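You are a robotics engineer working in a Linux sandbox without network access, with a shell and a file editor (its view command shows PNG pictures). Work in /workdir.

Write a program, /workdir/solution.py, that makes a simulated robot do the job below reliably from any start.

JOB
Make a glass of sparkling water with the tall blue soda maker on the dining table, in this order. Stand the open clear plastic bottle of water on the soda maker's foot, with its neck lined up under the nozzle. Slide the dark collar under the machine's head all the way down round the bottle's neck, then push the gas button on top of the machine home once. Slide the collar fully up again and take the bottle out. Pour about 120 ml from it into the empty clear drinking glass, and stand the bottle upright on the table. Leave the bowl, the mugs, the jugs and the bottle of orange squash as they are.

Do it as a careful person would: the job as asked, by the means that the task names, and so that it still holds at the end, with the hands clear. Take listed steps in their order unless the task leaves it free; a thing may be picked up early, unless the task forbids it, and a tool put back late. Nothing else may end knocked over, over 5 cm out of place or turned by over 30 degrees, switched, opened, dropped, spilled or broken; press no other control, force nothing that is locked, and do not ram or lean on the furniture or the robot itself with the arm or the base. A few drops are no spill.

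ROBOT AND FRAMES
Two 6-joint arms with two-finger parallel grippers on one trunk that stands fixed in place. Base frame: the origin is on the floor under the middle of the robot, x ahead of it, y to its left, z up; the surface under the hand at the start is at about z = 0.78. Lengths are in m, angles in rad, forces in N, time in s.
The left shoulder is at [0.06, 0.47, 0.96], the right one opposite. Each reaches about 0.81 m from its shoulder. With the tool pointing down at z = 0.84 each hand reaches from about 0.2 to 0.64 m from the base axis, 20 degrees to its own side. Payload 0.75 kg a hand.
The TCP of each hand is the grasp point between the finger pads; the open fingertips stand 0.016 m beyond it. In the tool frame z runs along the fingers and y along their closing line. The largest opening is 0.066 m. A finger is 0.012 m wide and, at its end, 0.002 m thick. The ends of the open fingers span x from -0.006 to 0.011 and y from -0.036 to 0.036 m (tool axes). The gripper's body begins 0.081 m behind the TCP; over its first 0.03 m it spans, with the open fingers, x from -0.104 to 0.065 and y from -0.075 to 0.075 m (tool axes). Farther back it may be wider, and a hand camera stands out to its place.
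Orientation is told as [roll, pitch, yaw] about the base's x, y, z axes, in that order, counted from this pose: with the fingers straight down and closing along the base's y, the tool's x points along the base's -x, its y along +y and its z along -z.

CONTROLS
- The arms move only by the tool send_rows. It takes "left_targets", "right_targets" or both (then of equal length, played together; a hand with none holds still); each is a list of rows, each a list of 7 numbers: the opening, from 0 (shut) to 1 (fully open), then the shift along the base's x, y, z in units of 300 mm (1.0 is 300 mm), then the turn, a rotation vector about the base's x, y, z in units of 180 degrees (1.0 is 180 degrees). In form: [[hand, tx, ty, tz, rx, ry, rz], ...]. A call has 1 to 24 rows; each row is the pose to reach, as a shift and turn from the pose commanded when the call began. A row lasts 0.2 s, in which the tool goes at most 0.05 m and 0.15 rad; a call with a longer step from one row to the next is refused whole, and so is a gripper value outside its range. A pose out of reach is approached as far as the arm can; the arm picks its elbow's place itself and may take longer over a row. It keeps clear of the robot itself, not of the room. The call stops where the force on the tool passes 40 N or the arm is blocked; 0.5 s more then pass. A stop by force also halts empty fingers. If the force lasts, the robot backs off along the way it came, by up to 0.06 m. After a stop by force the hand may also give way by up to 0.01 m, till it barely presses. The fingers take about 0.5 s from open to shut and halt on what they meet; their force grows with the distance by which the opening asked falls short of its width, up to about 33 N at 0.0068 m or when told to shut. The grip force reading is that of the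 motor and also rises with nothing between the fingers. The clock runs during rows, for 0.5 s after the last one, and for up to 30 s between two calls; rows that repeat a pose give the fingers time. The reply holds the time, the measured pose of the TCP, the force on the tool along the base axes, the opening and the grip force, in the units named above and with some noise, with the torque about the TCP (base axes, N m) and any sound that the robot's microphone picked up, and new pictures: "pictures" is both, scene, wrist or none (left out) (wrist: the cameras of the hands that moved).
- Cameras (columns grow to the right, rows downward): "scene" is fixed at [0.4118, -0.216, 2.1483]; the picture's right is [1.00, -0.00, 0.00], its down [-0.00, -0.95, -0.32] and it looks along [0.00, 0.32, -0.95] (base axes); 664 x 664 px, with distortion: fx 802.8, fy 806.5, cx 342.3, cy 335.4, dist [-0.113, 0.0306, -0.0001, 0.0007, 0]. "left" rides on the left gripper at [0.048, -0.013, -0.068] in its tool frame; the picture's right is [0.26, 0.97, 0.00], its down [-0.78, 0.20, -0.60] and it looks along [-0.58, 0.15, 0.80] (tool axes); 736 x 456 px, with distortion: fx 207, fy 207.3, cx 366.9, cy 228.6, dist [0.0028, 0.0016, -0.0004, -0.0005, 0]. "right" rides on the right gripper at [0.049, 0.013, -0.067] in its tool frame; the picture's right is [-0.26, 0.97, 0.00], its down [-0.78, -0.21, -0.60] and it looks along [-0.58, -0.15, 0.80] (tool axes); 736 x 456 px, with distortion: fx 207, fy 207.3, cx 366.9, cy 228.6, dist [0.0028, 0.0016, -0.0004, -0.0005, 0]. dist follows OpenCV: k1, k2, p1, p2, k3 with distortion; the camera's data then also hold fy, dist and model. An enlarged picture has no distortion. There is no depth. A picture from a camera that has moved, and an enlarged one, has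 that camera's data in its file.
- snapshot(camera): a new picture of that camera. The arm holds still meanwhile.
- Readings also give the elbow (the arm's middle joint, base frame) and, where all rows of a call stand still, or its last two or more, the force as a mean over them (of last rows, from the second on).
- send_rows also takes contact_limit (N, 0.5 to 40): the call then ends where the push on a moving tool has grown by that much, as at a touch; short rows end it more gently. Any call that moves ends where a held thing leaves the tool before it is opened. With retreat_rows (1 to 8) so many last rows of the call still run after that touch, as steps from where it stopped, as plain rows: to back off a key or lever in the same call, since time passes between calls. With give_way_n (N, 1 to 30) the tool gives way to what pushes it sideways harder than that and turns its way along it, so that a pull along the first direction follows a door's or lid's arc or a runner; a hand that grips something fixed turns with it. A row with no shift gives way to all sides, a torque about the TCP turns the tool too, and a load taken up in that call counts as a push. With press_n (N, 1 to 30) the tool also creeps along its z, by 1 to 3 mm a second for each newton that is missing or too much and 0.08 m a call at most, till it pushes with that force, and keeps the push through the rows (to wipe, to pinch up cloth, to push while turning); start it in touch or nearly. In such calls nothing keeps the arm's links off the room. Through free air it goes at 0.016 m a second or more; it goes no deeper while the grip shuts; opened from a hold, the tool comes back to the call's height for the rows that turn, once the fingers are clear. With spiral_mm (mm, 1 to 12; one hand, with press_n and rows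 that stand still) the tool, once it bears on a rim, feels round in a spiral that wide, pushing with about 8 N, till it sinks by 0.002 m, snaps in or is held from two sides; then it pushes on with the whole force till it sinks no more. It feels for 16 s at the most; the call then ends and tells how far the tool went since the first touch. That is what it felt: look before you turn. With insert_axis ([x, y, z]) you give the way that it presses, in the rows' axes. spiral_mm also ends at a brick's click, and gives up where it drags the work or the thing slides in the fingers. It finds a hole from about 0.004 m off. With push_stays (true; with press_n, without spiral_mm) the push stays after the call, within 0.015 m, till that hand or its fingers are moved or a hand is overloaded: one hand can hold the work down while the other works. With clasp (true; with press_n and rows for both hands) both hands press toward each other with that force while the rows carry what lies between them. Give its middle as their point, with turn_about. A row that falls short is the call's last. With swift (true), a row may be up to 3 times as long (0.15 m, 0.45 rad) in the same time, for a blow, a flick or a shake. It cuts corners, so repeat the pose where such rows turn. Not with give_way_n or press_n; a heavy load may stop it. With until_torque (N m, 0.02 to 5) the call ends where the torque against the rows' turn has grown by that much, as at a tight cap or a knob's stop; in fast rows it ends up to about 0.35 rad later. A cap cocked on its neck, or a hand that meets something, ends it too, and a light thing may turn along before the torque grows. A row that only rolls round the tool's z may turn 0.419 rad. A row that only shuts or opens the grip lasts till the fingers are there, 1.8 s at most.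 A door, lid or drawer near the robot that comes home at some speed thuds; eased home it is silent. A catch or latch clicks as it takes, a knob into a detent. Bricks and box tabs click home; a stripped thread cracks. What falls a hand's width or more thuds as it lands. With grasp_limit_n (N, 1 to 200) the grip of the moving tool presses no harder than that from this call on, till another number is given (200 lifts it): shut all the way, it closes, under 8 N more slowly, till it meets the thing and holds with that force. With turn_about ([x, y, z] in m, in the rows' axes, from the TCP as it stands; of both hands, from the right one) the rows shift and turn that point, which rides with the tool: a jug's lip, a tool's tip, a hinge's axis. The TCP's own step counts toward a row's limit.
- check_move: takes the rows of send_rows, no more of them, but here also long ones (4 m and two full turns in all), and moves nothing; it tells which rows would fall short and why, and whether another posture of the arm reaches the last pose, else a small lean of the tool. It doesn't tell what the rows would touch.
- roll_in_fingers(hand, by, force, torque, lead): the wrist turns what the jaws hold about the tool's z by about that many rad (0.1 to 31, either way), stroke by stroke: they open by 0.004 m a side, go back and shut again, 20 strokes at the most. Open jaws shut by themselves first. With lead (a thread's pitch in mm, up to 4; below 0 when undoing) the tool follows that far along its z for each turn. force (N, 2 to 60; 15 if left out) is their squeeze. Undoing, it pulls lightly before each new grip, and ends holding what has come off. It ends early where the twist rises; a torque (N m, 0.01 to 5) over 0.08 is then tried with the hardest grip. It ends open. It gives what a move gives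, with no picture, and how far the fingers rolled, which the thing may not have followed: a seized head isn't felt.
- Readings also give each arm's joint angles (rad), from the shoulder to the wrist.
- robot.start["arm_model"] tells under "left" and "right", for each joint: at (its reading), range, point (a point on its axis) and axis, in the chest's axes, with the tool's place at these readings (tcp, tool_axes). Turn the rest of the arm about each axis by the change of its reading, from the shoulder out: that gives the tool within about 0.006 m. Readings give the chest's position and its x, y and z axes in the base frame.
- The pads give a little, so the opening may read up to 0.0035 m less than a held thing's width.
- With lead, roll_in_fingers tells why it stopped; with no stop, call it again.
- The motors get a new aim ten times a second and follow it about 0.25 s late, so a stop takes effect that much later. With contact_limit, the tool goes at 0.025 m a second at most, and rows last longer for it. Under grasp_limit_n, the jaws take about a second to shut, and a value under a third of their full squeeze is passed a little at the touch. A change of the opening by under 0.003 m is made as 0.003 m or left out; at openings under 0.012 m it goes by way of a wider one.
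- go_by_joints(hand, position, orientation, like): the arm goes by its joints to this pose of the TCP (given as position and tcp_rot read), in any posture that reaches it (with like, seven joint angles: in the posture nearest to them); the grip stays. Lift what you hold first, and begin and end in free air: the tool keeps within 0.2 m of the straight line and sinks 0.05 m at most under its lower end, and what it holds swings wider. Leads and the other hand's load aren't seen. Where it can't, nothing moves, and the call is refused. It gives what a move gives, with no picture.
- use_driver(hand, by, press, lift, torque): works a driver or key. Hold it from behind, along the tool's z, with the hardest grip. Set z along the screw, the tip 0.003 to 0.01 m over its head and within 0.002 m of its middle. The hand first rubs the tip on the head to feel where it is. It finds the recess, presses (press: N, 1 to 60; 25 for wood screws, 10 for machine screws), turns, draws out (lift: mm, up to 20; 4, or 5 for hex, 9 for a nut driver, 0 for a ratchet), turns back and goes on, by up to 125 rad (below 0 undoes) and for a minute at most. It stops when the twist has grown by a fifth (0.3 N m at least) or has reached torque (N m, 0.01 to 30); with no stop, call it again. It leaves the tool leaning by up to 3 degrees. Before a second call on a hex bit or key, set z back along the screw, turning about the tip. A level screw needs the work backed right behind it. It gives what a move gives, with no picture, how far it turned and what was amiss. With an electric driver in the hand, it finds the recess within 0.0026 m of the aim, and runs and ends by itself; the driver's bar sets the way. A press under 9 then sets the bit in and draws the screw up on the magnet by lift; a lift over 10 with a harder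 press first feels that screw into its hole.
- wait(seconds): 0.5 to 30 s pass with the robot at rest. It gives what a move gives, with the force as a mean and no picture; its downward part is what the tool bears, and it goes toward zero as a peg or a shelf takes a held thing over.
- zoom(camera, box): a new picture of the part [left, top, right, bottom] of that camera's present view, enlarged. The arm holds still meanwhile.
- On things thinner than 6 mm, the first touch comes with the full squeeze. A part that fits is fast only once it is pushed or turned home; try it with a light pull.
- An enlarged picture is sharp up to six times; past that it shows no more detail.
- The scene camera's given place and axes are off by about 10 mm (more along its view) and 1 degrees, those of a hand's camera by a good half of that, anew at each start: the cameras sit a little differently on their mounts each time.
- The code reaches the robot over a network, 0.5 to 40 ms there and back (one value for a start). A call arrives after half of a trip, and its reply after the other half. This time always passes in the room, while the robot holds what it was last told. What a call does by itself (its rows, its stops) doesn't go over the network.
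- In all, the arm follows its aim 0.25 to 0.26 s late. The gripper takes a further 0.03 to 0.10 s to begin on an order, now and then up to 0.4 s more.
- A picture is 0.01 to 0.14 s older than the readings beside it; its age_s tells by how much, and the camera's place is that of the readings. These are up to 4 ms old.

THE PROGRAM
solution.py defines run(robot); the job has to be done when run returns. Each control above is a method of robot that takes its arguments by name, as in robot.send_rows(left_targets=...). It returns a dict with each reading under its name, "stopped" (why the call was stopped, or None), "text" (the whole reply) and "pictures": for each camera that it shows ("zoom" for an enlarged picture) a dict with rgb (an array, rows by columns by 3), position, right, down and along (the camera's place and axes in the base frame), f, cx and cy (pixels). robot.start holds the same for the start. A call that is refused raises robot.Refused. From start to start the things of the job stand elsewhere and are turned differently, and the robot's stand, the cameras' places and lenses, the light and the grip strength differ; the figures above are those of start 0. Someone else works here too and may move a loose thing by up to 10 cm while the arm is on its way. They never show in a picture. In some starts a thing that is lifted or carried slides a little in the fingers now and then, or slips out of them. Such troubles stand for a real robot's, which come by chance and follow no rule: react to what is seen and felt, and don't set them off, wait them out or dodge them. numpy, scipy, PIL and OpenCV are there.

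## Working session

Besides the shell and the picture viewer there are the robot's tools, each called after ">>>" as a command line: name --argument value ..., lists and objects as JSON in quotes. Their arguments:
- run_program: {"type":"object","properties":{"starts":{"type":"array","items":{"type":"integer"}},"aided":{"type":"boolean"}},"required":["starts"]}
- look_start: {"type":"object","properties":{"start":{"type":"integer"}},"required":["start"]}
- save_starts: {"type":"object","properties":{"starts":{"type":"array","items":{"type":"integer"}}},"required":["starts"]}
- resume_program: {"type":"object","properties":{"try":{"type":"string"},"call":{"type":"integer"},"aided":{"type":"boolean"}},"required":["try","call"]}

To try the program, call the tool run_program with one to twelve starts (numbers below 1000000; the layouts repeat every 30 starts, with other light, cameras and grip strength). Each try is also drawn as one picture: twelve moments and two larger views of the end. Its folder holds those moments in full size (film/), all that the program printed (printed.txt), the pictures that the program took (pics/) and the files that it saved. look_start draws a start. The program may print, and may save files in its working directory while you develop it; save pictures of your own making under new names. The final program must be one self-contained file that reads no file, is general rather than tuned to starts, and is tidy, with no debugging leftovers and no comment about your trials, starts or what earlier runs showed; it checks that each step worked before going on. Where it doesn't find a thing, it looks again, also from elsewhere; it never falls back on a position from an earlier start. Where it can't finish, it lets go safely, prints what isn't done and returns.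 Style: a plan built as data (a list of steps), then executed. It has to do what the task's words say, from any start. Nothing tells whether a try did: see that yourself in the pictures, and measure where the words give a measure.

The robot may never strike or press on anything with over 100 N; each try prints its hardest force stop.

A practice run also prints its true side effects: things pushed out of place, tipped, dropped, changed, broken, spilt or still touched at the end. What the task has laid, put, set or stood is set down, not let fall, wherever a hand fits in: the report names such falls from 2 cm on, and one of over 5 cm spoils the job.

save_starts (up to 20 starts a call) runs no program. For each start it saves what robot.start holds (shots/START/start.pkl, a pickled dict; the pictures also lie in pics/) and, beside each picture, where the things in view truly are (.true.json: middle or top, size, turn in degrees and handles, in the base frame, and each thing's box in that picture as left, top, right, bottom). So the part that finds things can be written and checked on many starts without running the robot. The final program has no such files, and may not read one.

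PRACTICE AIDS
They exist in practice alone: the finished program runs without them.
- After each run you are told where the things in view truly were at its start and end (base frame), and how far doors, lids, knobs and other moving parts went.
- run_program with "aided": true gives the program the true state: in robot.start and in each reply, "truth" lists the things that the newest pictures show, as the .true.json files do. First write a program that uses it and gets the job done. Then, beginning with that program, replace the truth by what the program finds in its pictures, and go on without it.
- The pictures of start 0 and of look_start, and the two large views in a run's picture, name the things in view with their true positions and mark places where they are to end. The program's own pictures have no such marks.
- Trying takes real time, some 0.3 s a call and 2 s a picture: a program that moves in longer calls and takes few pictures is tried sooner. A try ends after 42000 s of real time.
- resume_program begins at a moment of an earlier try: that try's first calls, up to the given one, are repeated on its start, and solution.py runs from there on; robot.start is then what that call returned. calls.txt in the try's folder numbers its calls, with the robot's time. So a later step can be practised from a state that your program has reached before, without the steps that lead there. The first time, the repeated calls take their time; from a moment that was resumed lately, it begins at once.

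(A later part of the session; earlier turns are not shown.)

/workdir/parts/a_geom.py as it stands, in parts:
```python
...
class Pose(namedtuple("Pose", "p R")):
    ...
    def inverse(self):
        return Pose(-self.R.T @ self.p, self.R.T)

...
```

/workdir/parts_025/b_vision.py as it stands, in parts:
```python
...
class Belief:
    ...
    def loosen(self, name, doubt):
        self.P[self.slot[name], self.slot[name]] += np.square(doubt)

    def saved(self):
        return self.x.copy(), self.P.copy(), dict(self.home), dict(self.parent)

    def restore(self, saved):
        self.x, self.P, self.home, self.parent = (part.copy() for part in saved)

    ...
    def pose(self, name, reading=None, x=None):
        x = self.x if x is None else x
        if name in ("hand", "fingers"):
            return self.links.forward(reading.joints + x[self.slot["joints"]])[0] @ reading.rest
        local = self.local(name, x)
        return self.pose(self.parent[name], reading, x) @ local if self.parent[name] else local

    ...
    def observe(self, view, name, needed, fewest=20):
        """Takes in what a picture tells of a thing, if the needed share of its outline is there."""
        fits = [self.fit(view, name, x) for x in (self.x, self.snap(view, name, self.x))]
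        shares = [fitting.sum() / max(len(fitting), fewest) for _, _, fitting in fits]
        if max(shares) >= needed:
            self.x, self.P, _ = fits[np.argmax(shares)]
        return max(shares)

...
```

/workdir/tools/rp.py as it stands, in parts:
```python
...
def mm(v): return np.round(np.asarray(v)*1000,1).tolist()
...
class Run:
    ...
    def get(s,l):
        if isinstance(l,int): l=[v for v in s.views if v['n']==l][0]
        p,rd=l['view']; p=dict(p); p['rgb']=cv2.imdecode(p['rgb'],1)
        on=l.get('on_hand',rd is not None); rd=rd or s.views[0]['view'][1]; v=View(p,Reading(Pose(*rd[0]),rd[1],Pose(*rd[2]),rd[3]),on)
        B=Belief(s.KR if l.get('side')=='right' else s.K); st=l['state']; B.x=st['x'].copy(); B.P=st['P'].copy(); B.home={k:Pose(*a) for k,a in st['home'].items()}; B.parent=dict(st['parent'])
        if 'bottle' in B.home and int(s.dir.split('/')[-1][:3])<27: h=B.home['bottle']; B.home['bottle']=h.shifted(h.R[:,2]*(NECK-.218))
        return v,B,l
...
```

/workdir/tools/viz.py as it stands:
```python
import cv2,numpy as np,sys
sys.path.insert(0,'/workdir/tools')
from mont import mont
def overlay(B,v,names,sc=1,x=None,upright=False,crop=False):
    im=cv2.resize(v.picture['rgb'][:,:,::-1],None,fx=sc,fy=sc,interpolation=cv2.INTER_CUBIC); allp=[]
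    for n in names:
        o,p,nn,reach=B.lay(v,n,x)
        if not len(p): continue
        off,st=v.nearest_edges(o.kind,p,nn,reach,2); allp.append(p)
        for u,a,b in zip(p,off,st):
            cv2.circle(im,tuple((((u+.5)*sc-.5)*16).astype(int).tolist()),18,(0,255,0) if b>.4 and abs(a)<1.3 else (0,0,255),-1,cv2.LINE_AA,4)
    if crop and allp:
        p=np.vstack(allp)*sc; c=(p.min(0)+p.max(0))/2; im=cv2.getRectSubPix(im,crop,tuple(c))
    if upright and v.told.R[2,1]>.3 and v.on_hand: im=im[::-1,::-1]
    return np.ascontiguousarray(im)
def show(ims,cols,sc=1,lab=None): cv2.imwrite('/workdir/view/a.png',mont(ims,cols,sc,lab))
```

```bash
cd /workdir && cat tools/mock.py tools/rp.py tools/t_b.py tools/t_gauge.py
```

```text
"kinematic smoke test of solution.py: no physics, vision stubbed by the truth"
import sys,pickle,json,os
os.chdir('/tmp')
src=open('/workdir/solution.py').read()
G={'__name__':'solution'}; exec(compile(src.replace("print('\\n' * 1500)","pass"),'solution.py','exec'),G); globals().update({k:v for k,v in G.items() if not k.startswith('__')})
class Limb:
    def __init__(s,start,side):
        s.K=Linkage(start,side); s.q=s.K.joints(start); s.rest=s.K.forward(s.q)[0].inverse()@tool_reading(start,side); s.cmd=s.K.forward(s.q)[0]; s.op=.066
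class Robot:
    class Refused(Exception): pass
    def __init__(s,n,script=None):
        s.start=pickle.load(open(f'/workdir/shots/{n}/start.pkl','rb')); s.T={t['name']:t for t in json.load(open(f'/workdir/shots/{n}/pics/000_scene.true.json'))['things']}
        s.A={k:Limb(s.start,k) for k in ('left','right')}; s.t=0; s.n=0; s.script=script or {}; s.worst=9
        s.seat=np.array(s.T["soda maker's seat"]['top']); s.bottle=np.array(s.T['soda bottle']['centre'])
    def reply(s,text='',stopped=None):
        s.n+=1; o=dict(clock=s.t,text=text,stopped=stopped,pictures={})
        for k,a in s.A.items():
            t=a.K.forward(a.q)[0]@a.rest; q=np.array(s.start[k+'_joint angles']); q[a.K.moving]=a.q
            o.update({k+'_position':t.p.tolist(),k+'_tcp_rot':Rotation.from_matrix(t.R@FINGERS_DOWN).as_euler('xyz').tolist(),k+'_joint angles':q.tolist(),k+'_opening':a.op,k+'_ft_force':[0,0,0]})
            if a.op==.0342: s.bottle=t.p
        return o
    def send_rows(s,left_targets=None,right_targets=None):
        rows=left_targets or right_targets; a=s.A['left' if left_targets else 'right']
        assert 1<=len(rows)<=24; o=a.cmd; last=np.zeros(6); text=''
        for r in rows:
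            tw=np.r_[np.array(r[1:4])*.3,np.array(r[4:])*np.pi]; assert np.linalg.norm(tw[:3]-last[:3])<.05 and np.linalg.norm(turn_between(turn(last[3:]),turn(tw[3:])))<.15,(tw,last); last=tw
            a.cmd=o.nudged(tw); c=a.cmd; fl=TABLE+NECK+.015*(flat(c.p-s.seat)<.06); c=c.shifted(UP*max(0,fl-c.p[2])) if a.op==.0342 and c.R[2,0]<-.99 else c; c=Pose(np.r_[c.p[:2],np.clip(c.p[2],TABLE+.2465,TABLE+.3415)],c.R) if a.op==.006 else c; a.q,miss=a.K.solve(c,a.q); s.t+=.2; assert miss<.01,miss
            s.worst=min(s.worst,np.abs(a.q[:,None]-a.K.limits).min())
        p=a.cmd.p; s.t+=.5
        if r[0]>0: a.op=.066*r[0]
        elif a.op>.035: a.op=.0342 if abs(a.cmd.R[2,0])>.8 and p[2]<1.05 else .006 if p[2]<1.14 else 0
        if p[2]>1.2 and flat(p-s.seat)<.04 and a.cmd.place(FINGERTIP)[2]<1.236: text='heard: click'
        if s.script.get('slip')==s.n: a.op=0; return s.reply(stopped='the held thing left')
        if s.script.get('halt')==s.n: return s.reply(stopped='force')
        return s.reply(text)
    def go_by_joints(s,hand,position,orientation,like):
        a=s.A[hand]; g=Pose(np.array(position),Rotation.from_euler('xyz',orientation).as_matrix()@FINGERS_DOWN)@a.rest.inverse(); a.q,miss=a.K.solve(g,np.array(like)[a.K.moving]); assert miss<.002; a.cmd=g; s.t+=3; return s.reply()
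    def wait(s,seconds): s.t+=seconds; return s.reply()
    def snapshot(s,camera):
        p=dict(s.start['pictures'][camera])
        if camera!='scene':
            a=s.A[camera]; c=a.K.forward(a.q)[0]@a.rest@tool_reading(s.start,camera).inverse()@Pose(np.array(p['position']),np.array([p['right'],p['down'],p['along']]).T); p.update(position=c.p,right=c.R[:,0],down=c.R[:,1],along=c.R[:,2])
        return dict(s.reply(),pictures={camera:p})
    def zoom(s,camera,box):
        h,w=s.start['pictures'][camera]['rgb'].shape[:2]; assert 0<=box[0]<box[2]<=w and 0<=box[1]<box[3]<=h,box
        return dict(s.reply(),pictures={'zoom':s.snapshot(camera)['pictures'][camera]})
def test(n,script=None):
    r=Robot(n,script)
    def sweep(self,view,name,low,high,height=0,*a):
        p=np.array({'machine':r.seat,'bottle':r.bottle,'glass':r.T['juice glass']['centre']}[name])[:2]
        return [(1,standing(*p,height))] if np.all((p>low)&(p<high)) else []
    Belief.sweep=sweep; Belief.fit=lambda self,view,name,x,*a,**k:(self.x,self.P,np.ones(200)); Belief.snap=lambda self,v,n,x:x
    if hasattr(Pouring,'water_level'):
        Pouring.water_level=lambda self,*a: max(.004,.004+(np.degrees(self.depth)-84.3)*.011)
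    G['run'](r); print('== start',n,'t',round(r.t),'calls',r.n,'limit margin',round(r.worst,2))
if __name__=='__main__':
    for n in sys.argv[1].split(','): test(int(n),eval(sys.argv[2]) if len(sys.argv)>2 else None)
"offline access to a run's logged views"
import sys,json,pickle,time,glob
sys.path.insert(0,'/workdir/tools')
exec(open('/workdir/parts/a_geom.py').read()+open('/workdir/parts/b_vision.py').read())
from viz import *
np.set_printoptions(linewidth=200,suppress=True)
def mm(v): return np.round(np.asarray(v)*1000,1).tolist()
def dg(v): return np.round(np.degrees(v),1).tolist()
class Run:
    def __init__(s,name):
        s.dir=sorted(glob.glob(f'/workdir/runs/{name}*'))[0]; L=pickle.load(open(s.dir+'/log.pkl','rb')); s.log=L['log']; s.start=L['start']; s.K=Linkage(s.start,'left'); s.KR=Linkage(s.start,'right')
        s.views=[l for l in s.log if l['k']=='view']
    def get(s,l):
        if isinstance(l,int): l=[v for v in s.views if v['n']==l][0]
        p,rd=l['view']; p=dict(p); p['rgb']=cv2.imdecode(p['rgb'],1)
        on=l.get('on_hand',rd is not None); rd=rd or s.views[0]['view'][1]; v=View(p,Reading(Pose(*rd[0]),rd[1],Pose(*rd[2]),rd[3]),on)
        B=Belief(s.KR if l.get('side')=='right' else s.K); st=l['state']; B.x=st['x'].copy(); B.P=st['P'].copy(); B.home={k:Pose(*a) for k,a in st['home'].items()}; B.parent=dict(st['parent'])
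        if 'bottle' in B.home and int(s.dir.split('/')[-1][:3])<27: h=B.home['bottle']; B.home['bottle']=h.shifted(h.R[:,2]*(NECK-.218))
        return v,B,l
def picture(f):
    p=json.load(open(f.replace('.png','.json'))); p['rgb']=cv2.imread(f)[:,:,::-1].copy(); return p
def start_of(s):
    r=pickle.load(open(f'/workdir/shots/{s}/start.pkl','rb')); T={t['name']:t for t in json.load(open(f'/workdir/shots/{s}/pics/000_scene.true.json'))['things']}
    K=Linkage(r,'left'); tool=tool_reading(r,'left'); q=K.joints(r); rd=Reading(tool,q,K.forward(q)[0].inverse()@tool,r['left_opening']); return r,T,K,rd
if __name__=='__main__':
    R=Run(sys.argv[1]); ims=[];lab=[]; sc=float(sys.argv[3])
    for n in sys.argv[4:]:
        v,B,l=R.get(int(n)); names=[t for t in l['tag'] if t in B.home]
        sh=[round(float(B.observe(v,t,.3)),2) for t in names]
        ims.append(overlay(B,v,names,sc,upright=True)); lab.append(f'{n} {sh}')
    show(ims,int(sys.argv[2]),1,lab)
import sys; sys.path.insert(0,'/workdir/tools')
from rp import *
R=Run(sys.argv[1])
def rel(B,v):
    f=lambda x:(B.pose('hand',v.reading,x).inverse()@B.pose('bottle',v.reading,x)).p
    J=np.array([(f(B.x+1e-6*e)-f(B.x))/1e-6 for e in np.eye(len(B.x))]).T
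    return f"{mm(f(B.x))}±{mm(np.sqrt(np.diag(J@B.P@J.T)))}"
for n in sys.argv[2:]:
    v,B,l=R.get(int(n)); o=f"{n} prior {rel(B,v)} j{dg(B.x[B.slot['joints']])}"
    s=B.observe(v,'machine',.33); o+=f"\n    machine {s:.2f} {rel(B,v)} j{dg(B.x[B.slot['joints']])}"
    sv=B.saved(); s=B.observe(v,'bottle',.33); o+=f"\n    bottle {s:.2f} {rel(B,v)}"
    B.restore(sv); B.loosen('bottle',[.01,.01,.004,0,0,0]); s=B.observe(v,'bottle',.33); o+=f"   loose {s:.2f} {rel(B,v)}"
    print(o)
import sys; sys.path.insert(0,'/workdir/tools')
from rp import *
src=open('/workdir/parts/f_pour.py').read(); exec(src[:src.index('class Pouring')] if 'class Pouring' in src else src)
rows=[]
for a in sys.argv[1:]:
    run,ref=(a+':').split(':')[:2]; R=Run(run)
    fr=[l for l in R.views if l['by'].startswith('close_up<picture')]
    ref=int(ref) if ref else [l['n'] for l in fr if 'zero' in l['by']][0]
    v,B,l=R.get(ref); B.loosen('joints',.004); s=B.observe(v,'glass',.4)
    G=Gauge.__new__(Gauge); G.belief=B; G.level=GLASS_INSIDE[0][1]; G.before=G.far_wall(v); ims=[]; out=[]
    for l in fr:
        if l['n']<=ref or 'AFTER' in l['by']: continue
        v,_,_=R.get(l); G.picture=lambda:v; ml=G.read(); out.append(f"{l['n']}:{ml:.0f}({G.steps.max():.3f})")
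        w=(np.exp(G.far_wall(v))-20).clip(0,255).astype(np.uint8)[:,:,::-1]; P=np.full((len(w),20,3),255,np.uint8)
        for y,x in enumerate(G.changed): cv2.line(P,(0,y),(int(x*130),y),(0,0,0))
        im=np.ascontiguousarray(np.hstack([w,P])[::-1]); im=cv2.resize(im,None,fx=1,fy=1.5); y=int((G.HEIGHTS[-1]-G.level)/.0005*1.5); cv2.line(im,(30,y),(60,y),(0,0,255)); cv2.putText(im,str(l['n']),(0,10),0,.4,(0,0,255)); ims.append(im)
    print(run,'share',round(s,2),' '.join(out)); rows.append(np.hstack(ims[-26:]))
w=max(r.shape[1] for r in rows); cv2.imwrite('/workdir/view/a.png',np.vstack([np.pad(r,((0,0),(0,w-r.shape[1]),(0,0))) for r in rows]))
```

```bash
cd /workdir && cat > tools/t_b2.py <<'E'
import sys; sys.path.insert(0,'/workdir/tools')
from rp import *
def rel(B,v):
    return (B.pose('hand',v.reading).inverse()@B.pose('bottle',v.reading)).p
for run in sys.argv[1:]:
    R=Run(run)
    for l in R.views:
        if 'reach_neck' in l['by'] and l['on_hand'] and 'look' in l['by']:
            v,B,l=R.get(l); o=f"{run} {l['n']} {l.get('side','l')[0]} prior {mm(rel(B,v))}"
            s=B.observe(v,'machine',.33); o+=f" m {s:.2f} {mm(rel(B,v))}"
            sv=B.saved(); s=B.observe(v,'bottle',.33); o+=f" b {s:.2f} {mm(rel(B,v))}"
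            B.restore(sv); B.loosen('bottle',[.01,.01,.004,0,0,0]); s=B.observe(v,'bottle',.33); o+=f" loose {s:.2f} {mm(rel(B,v))}"
            print(o,flush=True)
E
(python3 tools/t_b2.py 023_start0 023_start10 023_start2 024_start17 024_start21 026_start0 026_start2 > /tmp/b1.txt &) ; python3 tools/t_b2.py 024_start6 025_start10 025_start22 025_start9 > /tmp/b2.txt; sleep 5; cat /tmp/b1.txt /tmp/b2.txt
```

```text
023_start0 18 l prior [5.8, -1.2, 159.2] m 0.97 [-9.6, -5.6, 157.9] b 0.56 [6.2, -8.4, 165.2] loose 0.36 [-25.7, 5.4, 189.6]
023_start0 24 l prior [4.0, 1.1, 68.7] m 0.83 [5.0, 3.6, 68.2] b 0.77 [1.1, 2.6, 72.8] loose 0.75 [1.1, 2.6, 72.6]
023_start0 28 l prior [5.1, -2.0, -0.4] m 0.55 [4.7, -3.8, -0.2] b 0.63 [4.4, 0.4, 0.6] loose 0.67 [4.3, 0.7, 0.4]
023_start10 18 l prior [1.6, -0.3, 159.6] m 0.00 [1.6, -0.3, 159.6] b 0.51 [-6.6, 1.3, 150.2] loose 0.50 [-6.7, 1.4, 148.6]
023_start10 22 l prior [4.5, -1.6, 71.6] m 0.00 [4.5, -1.6, 71.6] b 0.46 [-2.6, -2.2, 65.6] loose 0.43 [-4.4, -1.4, 68.2]
023_start10 26 l prior [5.4, -1.6, 0.4] m 0.00 [5.4, -1.6, 0.4] b 0.67 [2.6, -1.8, 6.6] loose 0.72 [-0.3, -1.4, 8.4]
023_start10 59 l prior [2.9, -1.6, 158.8] m 0.25 [2.9, -1.6, 158.8] b 0.65 [-22.7, -2.4, 149.8] loose 0.76 [-22.5, -2.4, 148.8]
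023_start10 63 l prior [4.7, 0.0, 71.7] m 0.00 [4.7, 0.0, 71.7] b 0.77 [4.3, -1.3, 69.7] loose 0.77 [4.3, -1.3, 69.6]
023_start10 67 l prior [6.0, 0.5, -0.2] m 0.00 [6.0, 0.5, -0.2] b 0.79 [5.2, -1.4, 1.1] loose 0.77 [4.6, -0.5, 1.9]
023_start10 95 l prior [4.5, -0.9, 158.4] m 0.10 [4.5, -0.9, 158.4] b 0.76 [-19.0, -2.7, 150.9] loose 0.46 [2.4, -2.1, 154.1]
023_start10 98 l prior [4.9, 0.5, 73.8] m 0.00 [4.9, 0.5, 73.8] b 0.76 [4.9, -2.4, 72.2] loose 0.76 [4.9, -2.4, 72.2]
023_start10 102 l prior [5.1, 0.9, 1.0] m 0.00 [5.1, 0.9, 1.0] b 0.78 [5.1, -0.9, 2.8] loose 0.80 [4.2, 0.1, 3.8]
023_start10 146 l prior [5.4, 0.1, 158.2] m 0.00 [5.4, 0.1, 158.2] b 0.46 [4.6, 0.3, 160.3] loose 0.46 [4.6, 0.3, 160.4]
023_start10 150 l prior [5.3, 0.5, 68.7] m 0.00 [5.3, 0.5, 68.7] b 0.48 [-16.0, -3.8, 59.0] loose 0.50 [-16.1, -3.8, 58.9]
023_start10 154 l prior [5.5, 0.9, 0.8] m 0.00 [5.5, 0.9, 0.8] b 0.45 [5.1, 0.2, 0.8] loose 0.45 [5.1, 0.2, 0.9]
023_start10 168 l prior [2.3, -0.5, 159.3] m 0.05 [2.3, -0.5, 159.3] b 0.39 [1.8, -0.7, 159.6] loose 0.37 [2.8, -0.8, 156.9]
023_start10 172 l prior [5.1, 0.8, 69.3] m 0.00 [5.1, 0.8, 69.3] b 0.53 [-18.8, -4.0, 65.7] loose 0.60 [-20.8, -4.8, 64.9]
023_start10 176 l prior [6.2, 0.3, 0.6] m 0.00 [6.2, 0.3, 0.6] b 0.67 [1.5, -2.2, 3.1] loose 0.77 [0.9, -1.2, 4.4]
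023_start2 18 l prior [3.2, -0.3, 161.4] m 0.99 [-4.7, 8.9, 164.4] b 0.61 [-5.0, 19.9, 177.1] loose 0.62 [-5.1, 20.1, 178.2]
023_start2 23 l prior [5.8, -2.2, 66.5] m 1.00 [7.6, -3.2, 66.7] b 0.69 [-3.4, 0.8, 70.8] loose 0.79 [-3.7, 1.4, 71.4]
023_start2 27 l prior [6.4, -0.7, 0.4] m 1.00 [7.8, 0.9, -0.1] b 0.76 [3.8, -0.2, 1.5] loose 0.70 [3.6, -0.1, 1.2]
024_start17 17 l prior [3.9, -0.7, 160.2] m 0.85 [-2.7, 10.8, 158.4] b 0.63 [1.3, 9.9, 150.0] loose 0.44 [-1.9, 10.5, 156.0]
024_start17 21 l prior [5.2, -1.7, 70.7] m 0.60 [7.0, -2.9, 70.4] b 0.71 [4.5, -3.3, 69.2] loose 0.70 [4.5, -3.3, 69.3]
024_start17 25 l prior [4.3, 1.5, 0.3] m 0.00 [4.3, 1.5, 0.3] b 0.82 [3.9, 0.2, -0.4] loose 0.81 [3.9, 0.2, -0.4]
024_start21 18 l prior [6.2, -1.8, 159.3] m 0.97 [-2.4, -0.5, 157.6] b 0.69 [-3.0, 7.7, 156.4] loose 0.69 [-3.0, 7.7, 155.9]
024_start21 22 l prior [5.1, -2.4, 70.5] m 0.73 [-7.4, 1.8, 74.1] b 0.49 [4.4, -0.6, 71.2] loose 0.54 [4.4, -0.6, 71.0]
024_start21 26 l prior [5.4, -1.2, 0.2] m 0.75 [9.7, -2.8, -0.3] b 0.87 [4.3, -0.6, 0.4] loose 0.57 [4.1, -0.8, 0.6]
026_start0 18 l prior [5.9, -2.9, 159.6] m 0.99 [-9.7, -7.1, 159.0] b 0.61 [6.5, -10.0, 167.7] loose 0.38 [-26.1, 5.3, 191.9]
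026_start0 23 l prior [5.1, 1.6, 67.2] m 0.96 [3.7, 1.4, 67.5] b 0.75 [1.9, 2.7, 69.9] loose 0.76 [1.9, 2.7, 70.0]
026_start0 27 l prior [4.7, -1.2, 0.8] m 0.50 [4.7, -0.3, 0.7] b 0.61 [4.1, 0.7, 1.9] loose 0.69 [4.0, 1.0, 1.8]
026_start0 84 l prior [4.4, 0.2, 159.8] m 0.90 [1.1, -2.0, 167.6] b 0.47 [4.6, -1.5, 164.4] loose 0.60 [4.5, -1.2, 159.9]
026_start0 89 l prior [4.5, 0.1, 69.9] m 0.71 [5.2, 2.2, 66.0] b 0.63 [0.9, 1.9, 66.6] loose 0.64 [0.8, 1.9, 66.4]
026_start0 93 l prior [4.2, 0.0, 0.7] m 0.84 [3.9, 1.7, 0.8] b 0.58 [3.3, 2.0, 0.2] loose 0.60 [3.2, 2.2, -0.0]
026_start2 18 l prior [3.0, -0.8, 160.6] m 0.99 [-4.9, 9.1, 163.8] b 0.63 [-5.3, 20.2, 176.1] loose 0.67 [-5.4, 20.3, 177.0]
026_start2 23 l prior [4.6, -1.0, 67.0] m 1.00 [6.8, -1.9, 67.1] b 0.74 [-4.3, 2.2, 71.9] loose 0.48 [-2.4, 1.2, 68.8]
026_start2 27 l prior [6.3, -0.6, 0.1] m 1.00 [6.1, -2.2, 0.4] b 0.75 [4.8, -0.7, 1.8] loose 0.77 [4.6, -0.7, 1.9]
026_start2 95 l prior [5.0, 1.2, 158.9] m 0.92 [4.0, -0.4, 162.2] b 0.63 [6.2, 0.5, 160.5] loose 0.71 [6.1, 0.9, 157.5]
026_start2 100 l prior [5.6, 0.2, 70.1] m 0.73 [4.7, 1.3, 67.8] b 0.64 [1.2, 1.2, 69.1] loose 0.65 [1.1, 1.2, 69.3]
026_start2 104 l prior [5.9, -0.3, 1.2] m 0.89 [5.6, 0.9, 2.4] b 0.70 [5.8, 1.4, 2.6] loose 0.68 [5.8, 1.6, 2.8]
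024_start6 16 l prior [2.1, 0.3, 159.5] m 0.85 [11.0, 4.3, 158.2] b 0.61 [2.1, 0.2, 146.9] loose 0.46 [9.3, 0.7, 149.8]
024_start6 21 l prior [5.5, -0.6, 72.7] m 0.00 [5.5, -0.6, 72.7] b 0.78 [0.3, -0.3, 73.5] loose 0.79 [0.2, -0.4, 73.0]
024_start6 25 l prior [4.1, 0.3, 0.3] m 0.00 [4.1, 0.3, 0.3] b 0.69 [3.9, -0.7, -1.9] loose 0.72 [3.9, -0.8, -2.0]
024_start6 62 l prior [5.1, 0.6, 158.6] m 0.85 [6.4, -1.2, 158.6] b 0.71 [12.6, 1.5, 160.5] loose 0.70 [12.5, 1.5, 160.5]
024_start6 66 l prior [5.4, -1.5, 69.7] m 0.00 [5.4, -1.5, 69.7] b 0.75 [6.4, -1.4, 69.9] loose 0.76 [6.4, -1.3, 69.9]
024_start6 70 l prior [5.0, -0.8, -0.1] m 0.00 [5.0, -0.8, -0.1] b 0.70 [4.7, -2.3, -1.4] loose 0.73 [4.8, -2.3, -1.7]
024_start6 112 l prior [3.1, -1.5, 159.4] m 0.70 [12.2, 3.7, 158.0] b 0.73 [0.4, 0.6, 156.9] loose 0.44 [11.8, 0.5, 152.6]
024_start6 119 l prior [5.0, -1.3, 70.1] m 0.00 [5.0, -1.3, 70.1] b 0.76 [3.6, -0.9, 68.3] loose 0.76 [3.6, -0.9, 68.2]
024_start6 123 l prior [4.8, 3.1, 0.4] m 0.00 [4.8, 3.1, 0.4] b 0.74 [4.4, 2.9, -0.6] loose 0.76 [4.4, 2.9, -0.8]
024_start6 152 l prior [4.6, 0.8, 160.3] m 0.70 [5.1, -1.3, 160.4] b 0.77 [11.4, 0.1, 160.9] loose 0.77 [11.4, 0.1, 160.8]
024_start6 158 l prior [5.4, -1.5, 70.3] m 0.00 [5.4, -1.5, 70.3] b 0.81 [6.0, -0.7, 70.4] loose 0.80 [6.0, -0.7, 70.4]
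024_start6 162 l prior [4.5, 1.3, -0.5] m 0.00 [4.5, 1.3, -0.5] b 0.78 [4.3, 0.8, -2.1] loose 0.76 [4.2, 0.8, -2.2]
025_start10 25 r prior [110.1, -119.3, 194.0] m 0.90 [99.1, -130.4, 204.2] b 0.79 [99.9, -130.0, 204.2] loose 0.79 [100.0, -130.5, 205.3]
025_start10 32 r prior [3.8, 1.5, 159.8] m 0.77 [2.7, -0.9, 153.5] b 0.67 [-1.8, 0.4, 157.8] loose 0.67 [-1.7, 0.3, 158.0]
025_start10 37 r prior [5.7, -0.1, 68.5] m 0.89 [6.6, 1.0, 68.8] b 0.65 [5.6, 0.8, 69.8] loose 0.71 [5.5, 0.8, 69.8]
025_start10 41 r prior [4.8, -0.7, -0.4] m 0.91 [4.0, -0.8, -0.1] b 0.79 [4.9, -1.7, 0.7] loose 0.76 [4.9, -1.8, 0.7]
025_start10 45 r prior [5.2, -0.0, -0.6] m 0.89 [5.2, -0.0, -0.6] b 0.75 [5.1, -0.2, -0.3] loose 0.76 [5.2, -0.1, -0.4]
025_start10 49 r prior [5.1, -0.2, -0.4] m 0.86 [5.1, -0.2, -0.4] b 0.73 [4.5, -0.4, -0.0] loose 0.67 [4.5, -0.4, -0.0]
025_start10 51 r prior [4.7, 0.1, 0.9] m 0.89 [4.7, 0.1, 0.9] b 0.73 [4.8, 0.3, 1.0] loose 0.71 [4.9, 0.4, 0.9]
025_start10 53 r prior [4.9, 0.2, 1.0] m 0.89 [4.9, 0.2, 1.0] b 0.71 [4.5, 0.3, 0.9] loose 0.69 [4.5, 0.4, 0.9]
025_start10 64 r prior [5.9, 1.2, 59.8] m 0.86 [6.2, 0.9, 60.0] b 0.64 [7.9, -0.5, 64.3] loose 0.59 [7.7, -0.6, 65.0]
025_start10 77 l prior [4.3, -3.0, 159.3] m 1.00 [4.2, 2.6, 155.7] b 0.51 [-6.5, 9.6, 171.0] loose 0.53 [-6.8, 10.1, 175.3]
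025_start10 81 l prior [5.5, 1.0, 67.6] m 0.80 [4.5, -0.5, 68.0] b 0.52 [-2.4, 11.9, 62.4] loose 0.71 [-4.6, 6.7, 50.6]
025_start10 85 l prior [6.2, -0.7, 0.6] m 0.25 [6.2, -0.7, 0.6] b 0.29 [6.2, -0.7, 0.6] loose 0.31 [6.2, -0.7, 0.6]
025_start10 97 l prior [4.6, -0.6, 159.7] m 1.00 [1.0, 0.4, 158.7] b 0.47 [-13.0, -0.5, 165.2] loose 0.36 [9.5, 20.6, 190.0]
025_start10 101 l prior [4.6, 1.7, 67.3] m 0.85 [4.7, 0.8, 67.4] b 0.36 [1.9, 2.8, 67.2] loose 0.57 [-0.8, 6.6, 46.1]
025_start10 105 l prior [4.6, -1.0, -0.0] m 0.05 [4.6, -1.0, -0.0] b 0.22 [4.6, -1.0, -0.0] loose 0.29 [4.6, -1.0, -0.0]
025_start10 117 l prior [5.4, -0.4, 159.0] m 0.98 [-3.0, -6.0, 158.2] b 0.51 [-11.4, 3.4, 169.3] loose 0.39 [-3.2, -4.0, 155.2]
025_start10 122 l prior [6.3, -4.4, 67.4] m 0.85 [5.5, -4.2, 67.5] b 0.43 [0.8, -4.0, 60.6] loose 0.70 [-2.0, 1.0, 40.9]
025_start10 126 l prior [5.2, 0.6, 0.3] m 0.10 [5.2, 0.6, 0.3] b 0.23 [5.2, 0.6, 0.3] loose 0.24 [5.2, 0.6, 0.3]
025_start10 138 l prior [4.6, -1.1, 160.1] m 0.98 [-1.0, -8.4, 154.2] b 0.52 [-11.3, -1.8, 153.9] loose 0.38 [12.2, 10.0, 186.9]
025_start10 143 l prior [5.5, -5.7, 72.0] m 1.00 [7.7, -6.2, 71.6] b 0.45 [1.7, 5.2, 62.8] loose 0.76 [-1.4, -0.2, 49.2]
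025_start10 147 l prior [4.3, -0.1, -0.5] m 0.35 [4.6, -1.1, -0.5] b 0.30 [4.6, -1.1, -0.5] loose 0.18 [4.6, -1.1, -0.5]
025_start10 159 l prior [1.2, -1.4, 158.9] m 1.00 [-3.8, -3.8, 157.9] b 0.48 [-16.4, -1.5, 150.6] loose 0.33 [-5.0, -1.9, 155.8]
025_start10 163 l prior [5.0, -2.8, 72.9] m 1.00 [5.7, -1.2, 72.7] b 0.69 [1.6, -1.6, 61.4] loose 0.53 [5.7, 5.9, 79.8]
025_start10 167 l prior [5.4, -2.1, 1.5] m 0.00 [5.4, -2.1, 1.5] b 0.78 [4.6, -2.1, 1.4] loose 0.80 [4.7, -2.2, 1.4]
025_start22 21 r prior [107.5, -89.4, 306.5] m 0.84 [136.9, -119.8, 309.1] b 0.52 [135.9, -126.9, 308.7] loose 0.45 [136.1, -127.6, 310.0]
025_start22 28 r prior [4.7, 0.1, 159.4] m 0.93 [0.1, 21.6, 170.3] b 0.50 [-7.7, 31.0, 176.0] loose 0.50 [-7.6, 30.9, 176.8]
025_start22 32 r prior [5.1, -3.2, 67.7] m 0.92 [4.7, 1.4, 66.5] b 0.55 [3.5, 4.2, 70.0] loose 0.52 [3.5, 4.1, 70.3]
025_start22 36 r prior [4.7, -1.0, 0.4] m 0.90 [5.2, 0.9, 0.4] b 0.73 [4.1, 1.4, 1.7] loose 0.69 [4.1, 1.5, 1.8]
025_start22 40 r prior [4.1, -0.0, -0.8] m 0.89 [4.1, -0.0, -0.8] b 0.66 [4.6, -0.1, -1.3] loose 0.66 [4.6, -0.1, -1.3]
025_start22 43 r prior [4.6, -0.1, -1.3] m 0.92 [4.6, -0.1, -1.3] b 0.57 [4.4, -0.1, -1.4] loose 0.65 [4.4, -0.2, -1.4]
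025_start22 45 r prior [4.4, -0.2, -1.5] m 0.89 [4.4, -0.2, -1.5] b 0.65 [4.0, 0.2, -0.6] loose 0.68 [4.1, 0.6, -0.5]
025_start22 47 r prior [4.0, 0.2, -0.6] m 0.88 [4.0, 0.2, -0.6] b 0.70 [4.0, 0.3, -0.6] loose 0.69 [4.0, 0.4, -0.5]
025_start22 48 r prior [4.0, 0.3, -0.6] m 0.90 [4.0, 0.3, -0.6] b 0.66 [4.5, 0.2, -0.6] loose 0.67 [4.5, 0.1, -0.7]
025_start22 57 r prior [4.1, 4.7, 60.6] m 0.88 [4.6, 4.6, 60.2] b 0.47 [6.2, 3.9, 61.2] loose 0.51 [6.1, 3.7, 62.0]
025_start22 70 l prior [5.5, -1.5, 160.5] m 1.00 [16.5, -16.8, 153.7] b 0.73 [5.6, -12.7, 144.2] loose 0.74 [5.6, -12.7, 143.7]
025_start22 75 l prior [6.0, -2.1, 71.5] m 0.87 [4.6, -2.3, 70.6] b 0.69 [6.6, 2.2, 68.4] loose 0.76 [6.5, 2.1, 68.1]
025_start22 79 l prior [6.9, 0.5, -0.7] m 0.85 [7.3, 1.6, -0.9] b 0.82 [6.8, 1.0, -2.0] loose 0.88 [6.5, 0.9, -2.0]
025_start9 25 r prior [110.1, -98.9, 245.8] m 0.87 [99.3, -77.4, 240.8] b 0.47 [99.1, -62.0, 245.0] loose 0.36 [97.2, -79.9, 240.2]
025_start9 30 r prior [5.5, 3.4, 159.4] m 0.85 [10.9, 5.4, 153.3] b 0.67 [17.2, 19.2, 155.0] loose 0.69 [17.2, 19.2, 155.6]
025_start9 36 r prior [5.1, -3.7, 68.8] m 0.93 [7.6, -5.5, 68.4] b 0.47 [3.5, -1.3, 63.5] loose 0.61 [2.5, 0.7, 59.2]
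025_start9 40 r prior [5.2, 0.4, 0.7] m 0.90 [4.7, -1.6, 0.6] b 0.34 [4.7, -3.0, -1.5] loose 0.61 [2.8, 0.7, -9.6]
025_start9 48 r prior [3.6, -0.0, 0.9] m 0.87 [3.6, -0.0, 0.9] b 0.76 [3.4, -0.2, -6.6] loose 0.53 [3.7, -0.0, -1.7]
025_start9 50 r prior [3.3, -0.0, -6.6] m 0.87 [3.3, -0.0, -6.6] b 0.82 [3.3, 0.0, -6.6] loose 0.80 [3.3, 0.1, -6.6]
025_start9 60 r prior [4.3, 2.4, 53.0] m 0.95 [5.9, 3.4, 53.4] b 0.56 [4.9, -2.2, 67.7] loose 0.67 [3.6, 0.8, 56.9]
025_start9 65 r prior [99.4, -90.5, 246.7] m 0.87 [93.5, -93.8, 244.5] b 0.52 [92.2, -89.5, 248.0] loose 0.77 [90.9, -86.5, 241.9]
025_start9 81 r prior [109.6, -99.8, 246.6] m 0.91 [110.1, -100.0, 244.1] b 0.65 [109.3, -90.3, 249.5] loose 0.82 [107.9, -86.5, 241.6]
025_start9 87 r prior [6.5, -2.9, 159.8] m 0.86 [9.2, -4.7, 158.7] b 0.70 [12.6, 7.2, 152.6] loose 0.72 [12.5, 7.3, 152.0]
025_start9 91 r prior [3.9, -6.3, 70.8] m 0.96 [7.7, -8.3, 70.4] b 0.70 [5.5, -3.9, 68.5] loose 0.70 [5.0, -3.5, 66.7]
025_start9 95 r prior [5.3, 0.7, -0.2] m 0.93 [5.2, -1.4, -0.5] b 0.76 [5.1, -0.7, -4.1] loose 0.72 [5.3, -1.4, -5.6]
025_start9 104 r prior [39.5, 0.6, 61.7] m 0.88 [38.1, 2.1, 62.9] b 0.77 [35.9, 2.4, 59.7] loose 0.79 [35.7, 2.4, 60.0]
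025_start9 109 r prior [110.0, -91.9, 245.7] m 0.90 [92.3, -99.0, 246.7] b 0.63 [89.6, -92.7, 252.5] loose 0.67 [88.6, -90.5, 248.1]
025_start9 125 r prior [110.1, -99.1, 247.6] m 0.89 [110.1, -99.6, 247.6] b 0.61 [109.0, -89.3, 252.1] loose 0.74 [108.2, -87.0, 246.5]
025_start9 130 r prior [4.3, -0.9, 158.7] m 0.90 [16.7, 2.6, 159.6] b 0.66 [16.0, 11.8, 158.7] loose 0.68 [16.0, 11.8, 158.7]
025_start9 134 r prior [5.0, -3.7, 70.5] m 0.90 [6.7, -7.1, 69.1] b 0.59 [7.2, -4.4, 68.6] loose 0.58 [7.3, -4.3, 68.6]
025_start9 138 r prior [5.6, 0.6, -0.4] m 0.94 [5.3, -2.5, -0.5] b 0.71 [7.2, -2.1, -4.1] loose 0.73 [7.3, -2.1, -4.3]
025_start9 143 r prior [5.8, 0.0, 1.3] m 0.90 [5.8, 0.0, 1.3] b 0.78 [6.2, -0.1, -0.5] loose 0.75 [6.2, -0.1, -0.5]
025_start9 146 r prior [6.2, -0.1, -0.6] m 0.91 [6.2, -0.1, -0.6] b 0.80 [6.3, -0.0, -1.1] loose 0.80 [6.3, 0.0, -1.1]
025_start9 148 r prior [6.3, 0.1, -1.2] m 0.91 [6.3, 0.1, -1.2] b 0.82 [5.9, 0.1, -0.7] loose 0.73 [5.7, 0.0, -0.8]
025_start9 150 r prior [5.9, 0.1, -0.8] m 0.92 [5.9, 0.1, -0.8] b 0.82 [6.7, 0.1, -0.9] loose 0.81 [6.7, 0.1, -0.9]
025_start9 160 r prior [6.0, 6.7, 59.9] m 0.89 [6.5, 8.9, 61.8] b 0.60 [5.8, 9.7, 60.5] loose 0.60 [5.8, 9.7, 60.5]
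025_start9 170 l prior [6.1, 2.2, 159.2] m 0.96 [9.9, 12.8, 148.0] b 0.68 [5.9, 17.9, 147.1] loose 0.65 [5.9, 17.9, 147.0]
025_start9 173 l prior [4.1, -1.6, 71.8] m 0.84 [6.8, -1.1, 71.1] b 0.75 [4.9, -0.4, 69.8] loose 0.75 [4.9, -0.4, 69.8]
025_start9 177 l prior [5.3, -1.3, 0.5] m 0.50 [4.9, -3.7, 0.8] b 0.79 [5.4, -4.1, -0.2] loose 0.78 [5.5, -4.0, -0.3]
025_start9 220 l prior [6.3, -0.3, 95.7] m 0.88 [4.1, 5.7, 100.2] b 0.67 [6.7, 7.8, 91.5] loose 0.65 [6.7, 7.7, 91.3]
025_start9 224 l prior [5.2, -2.3, 73.7] m 0.86 [4.6, -2.0, 75.4] b 0.70 [5.3, -0.2, 69.4] loose 0.70 [5.3, -0.2, 69.0]
025_start9 228 l prior [5.1, -1.1, 0.5] m 0.79 [4.6, -1.3, 0.1] b 0.66 [4.7, -2.3, -0.3] loose 0.65 [4.6, -2.5, -0.2]
025_start9 300 l prior [2.9, 0.9, 95.4] m 0.83 [1.3, 6.2, 99.9] b 0.69 [3.4, 7.1, 92.3] loose 0.68 [3.4, 7.1, 92.1]
025_start9 303 l prior [5.7, -1.3, 74.3] m 0.88 [5.1, -0.9, 75.6] b 0.70 [5.8, -0.0, 70.3] loose 0.71 [5.8, -0.1, 70.1]
025_start9 307 l prior [4.3, 0.3, 0.1] m 0.81 [4.4, 0.2, -0.7] b 0.63 [4.5, -1.0, -0.8] loose 0.61 [4.5, -1.0, -0.6]
025_start9 331 l prior [2.7, -0.2, 93.8] m 0.88 [0.5, 2.5, 98.6] b 0.64 [2.8, 2.8, 91.0] loose 0.63 [2.8, 2.8, 90.7]
025_start9 338 l prior [3.7, -1.1, 74.6] m 0.88 [3.3, -1.0, 76.2] b 0.68 [4.0, -0.5, 70.7] loose 0.69 [4.0, -0.5, 70.5]
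025_start9 342 l prior [5.2, 1.4, 0.1] m 0.82 [5.2, 1.7, -0.7] b 0.66 [5.2, 0.9, -0.6] loose 0.67 [5.2, 0.8, -0.5]
```

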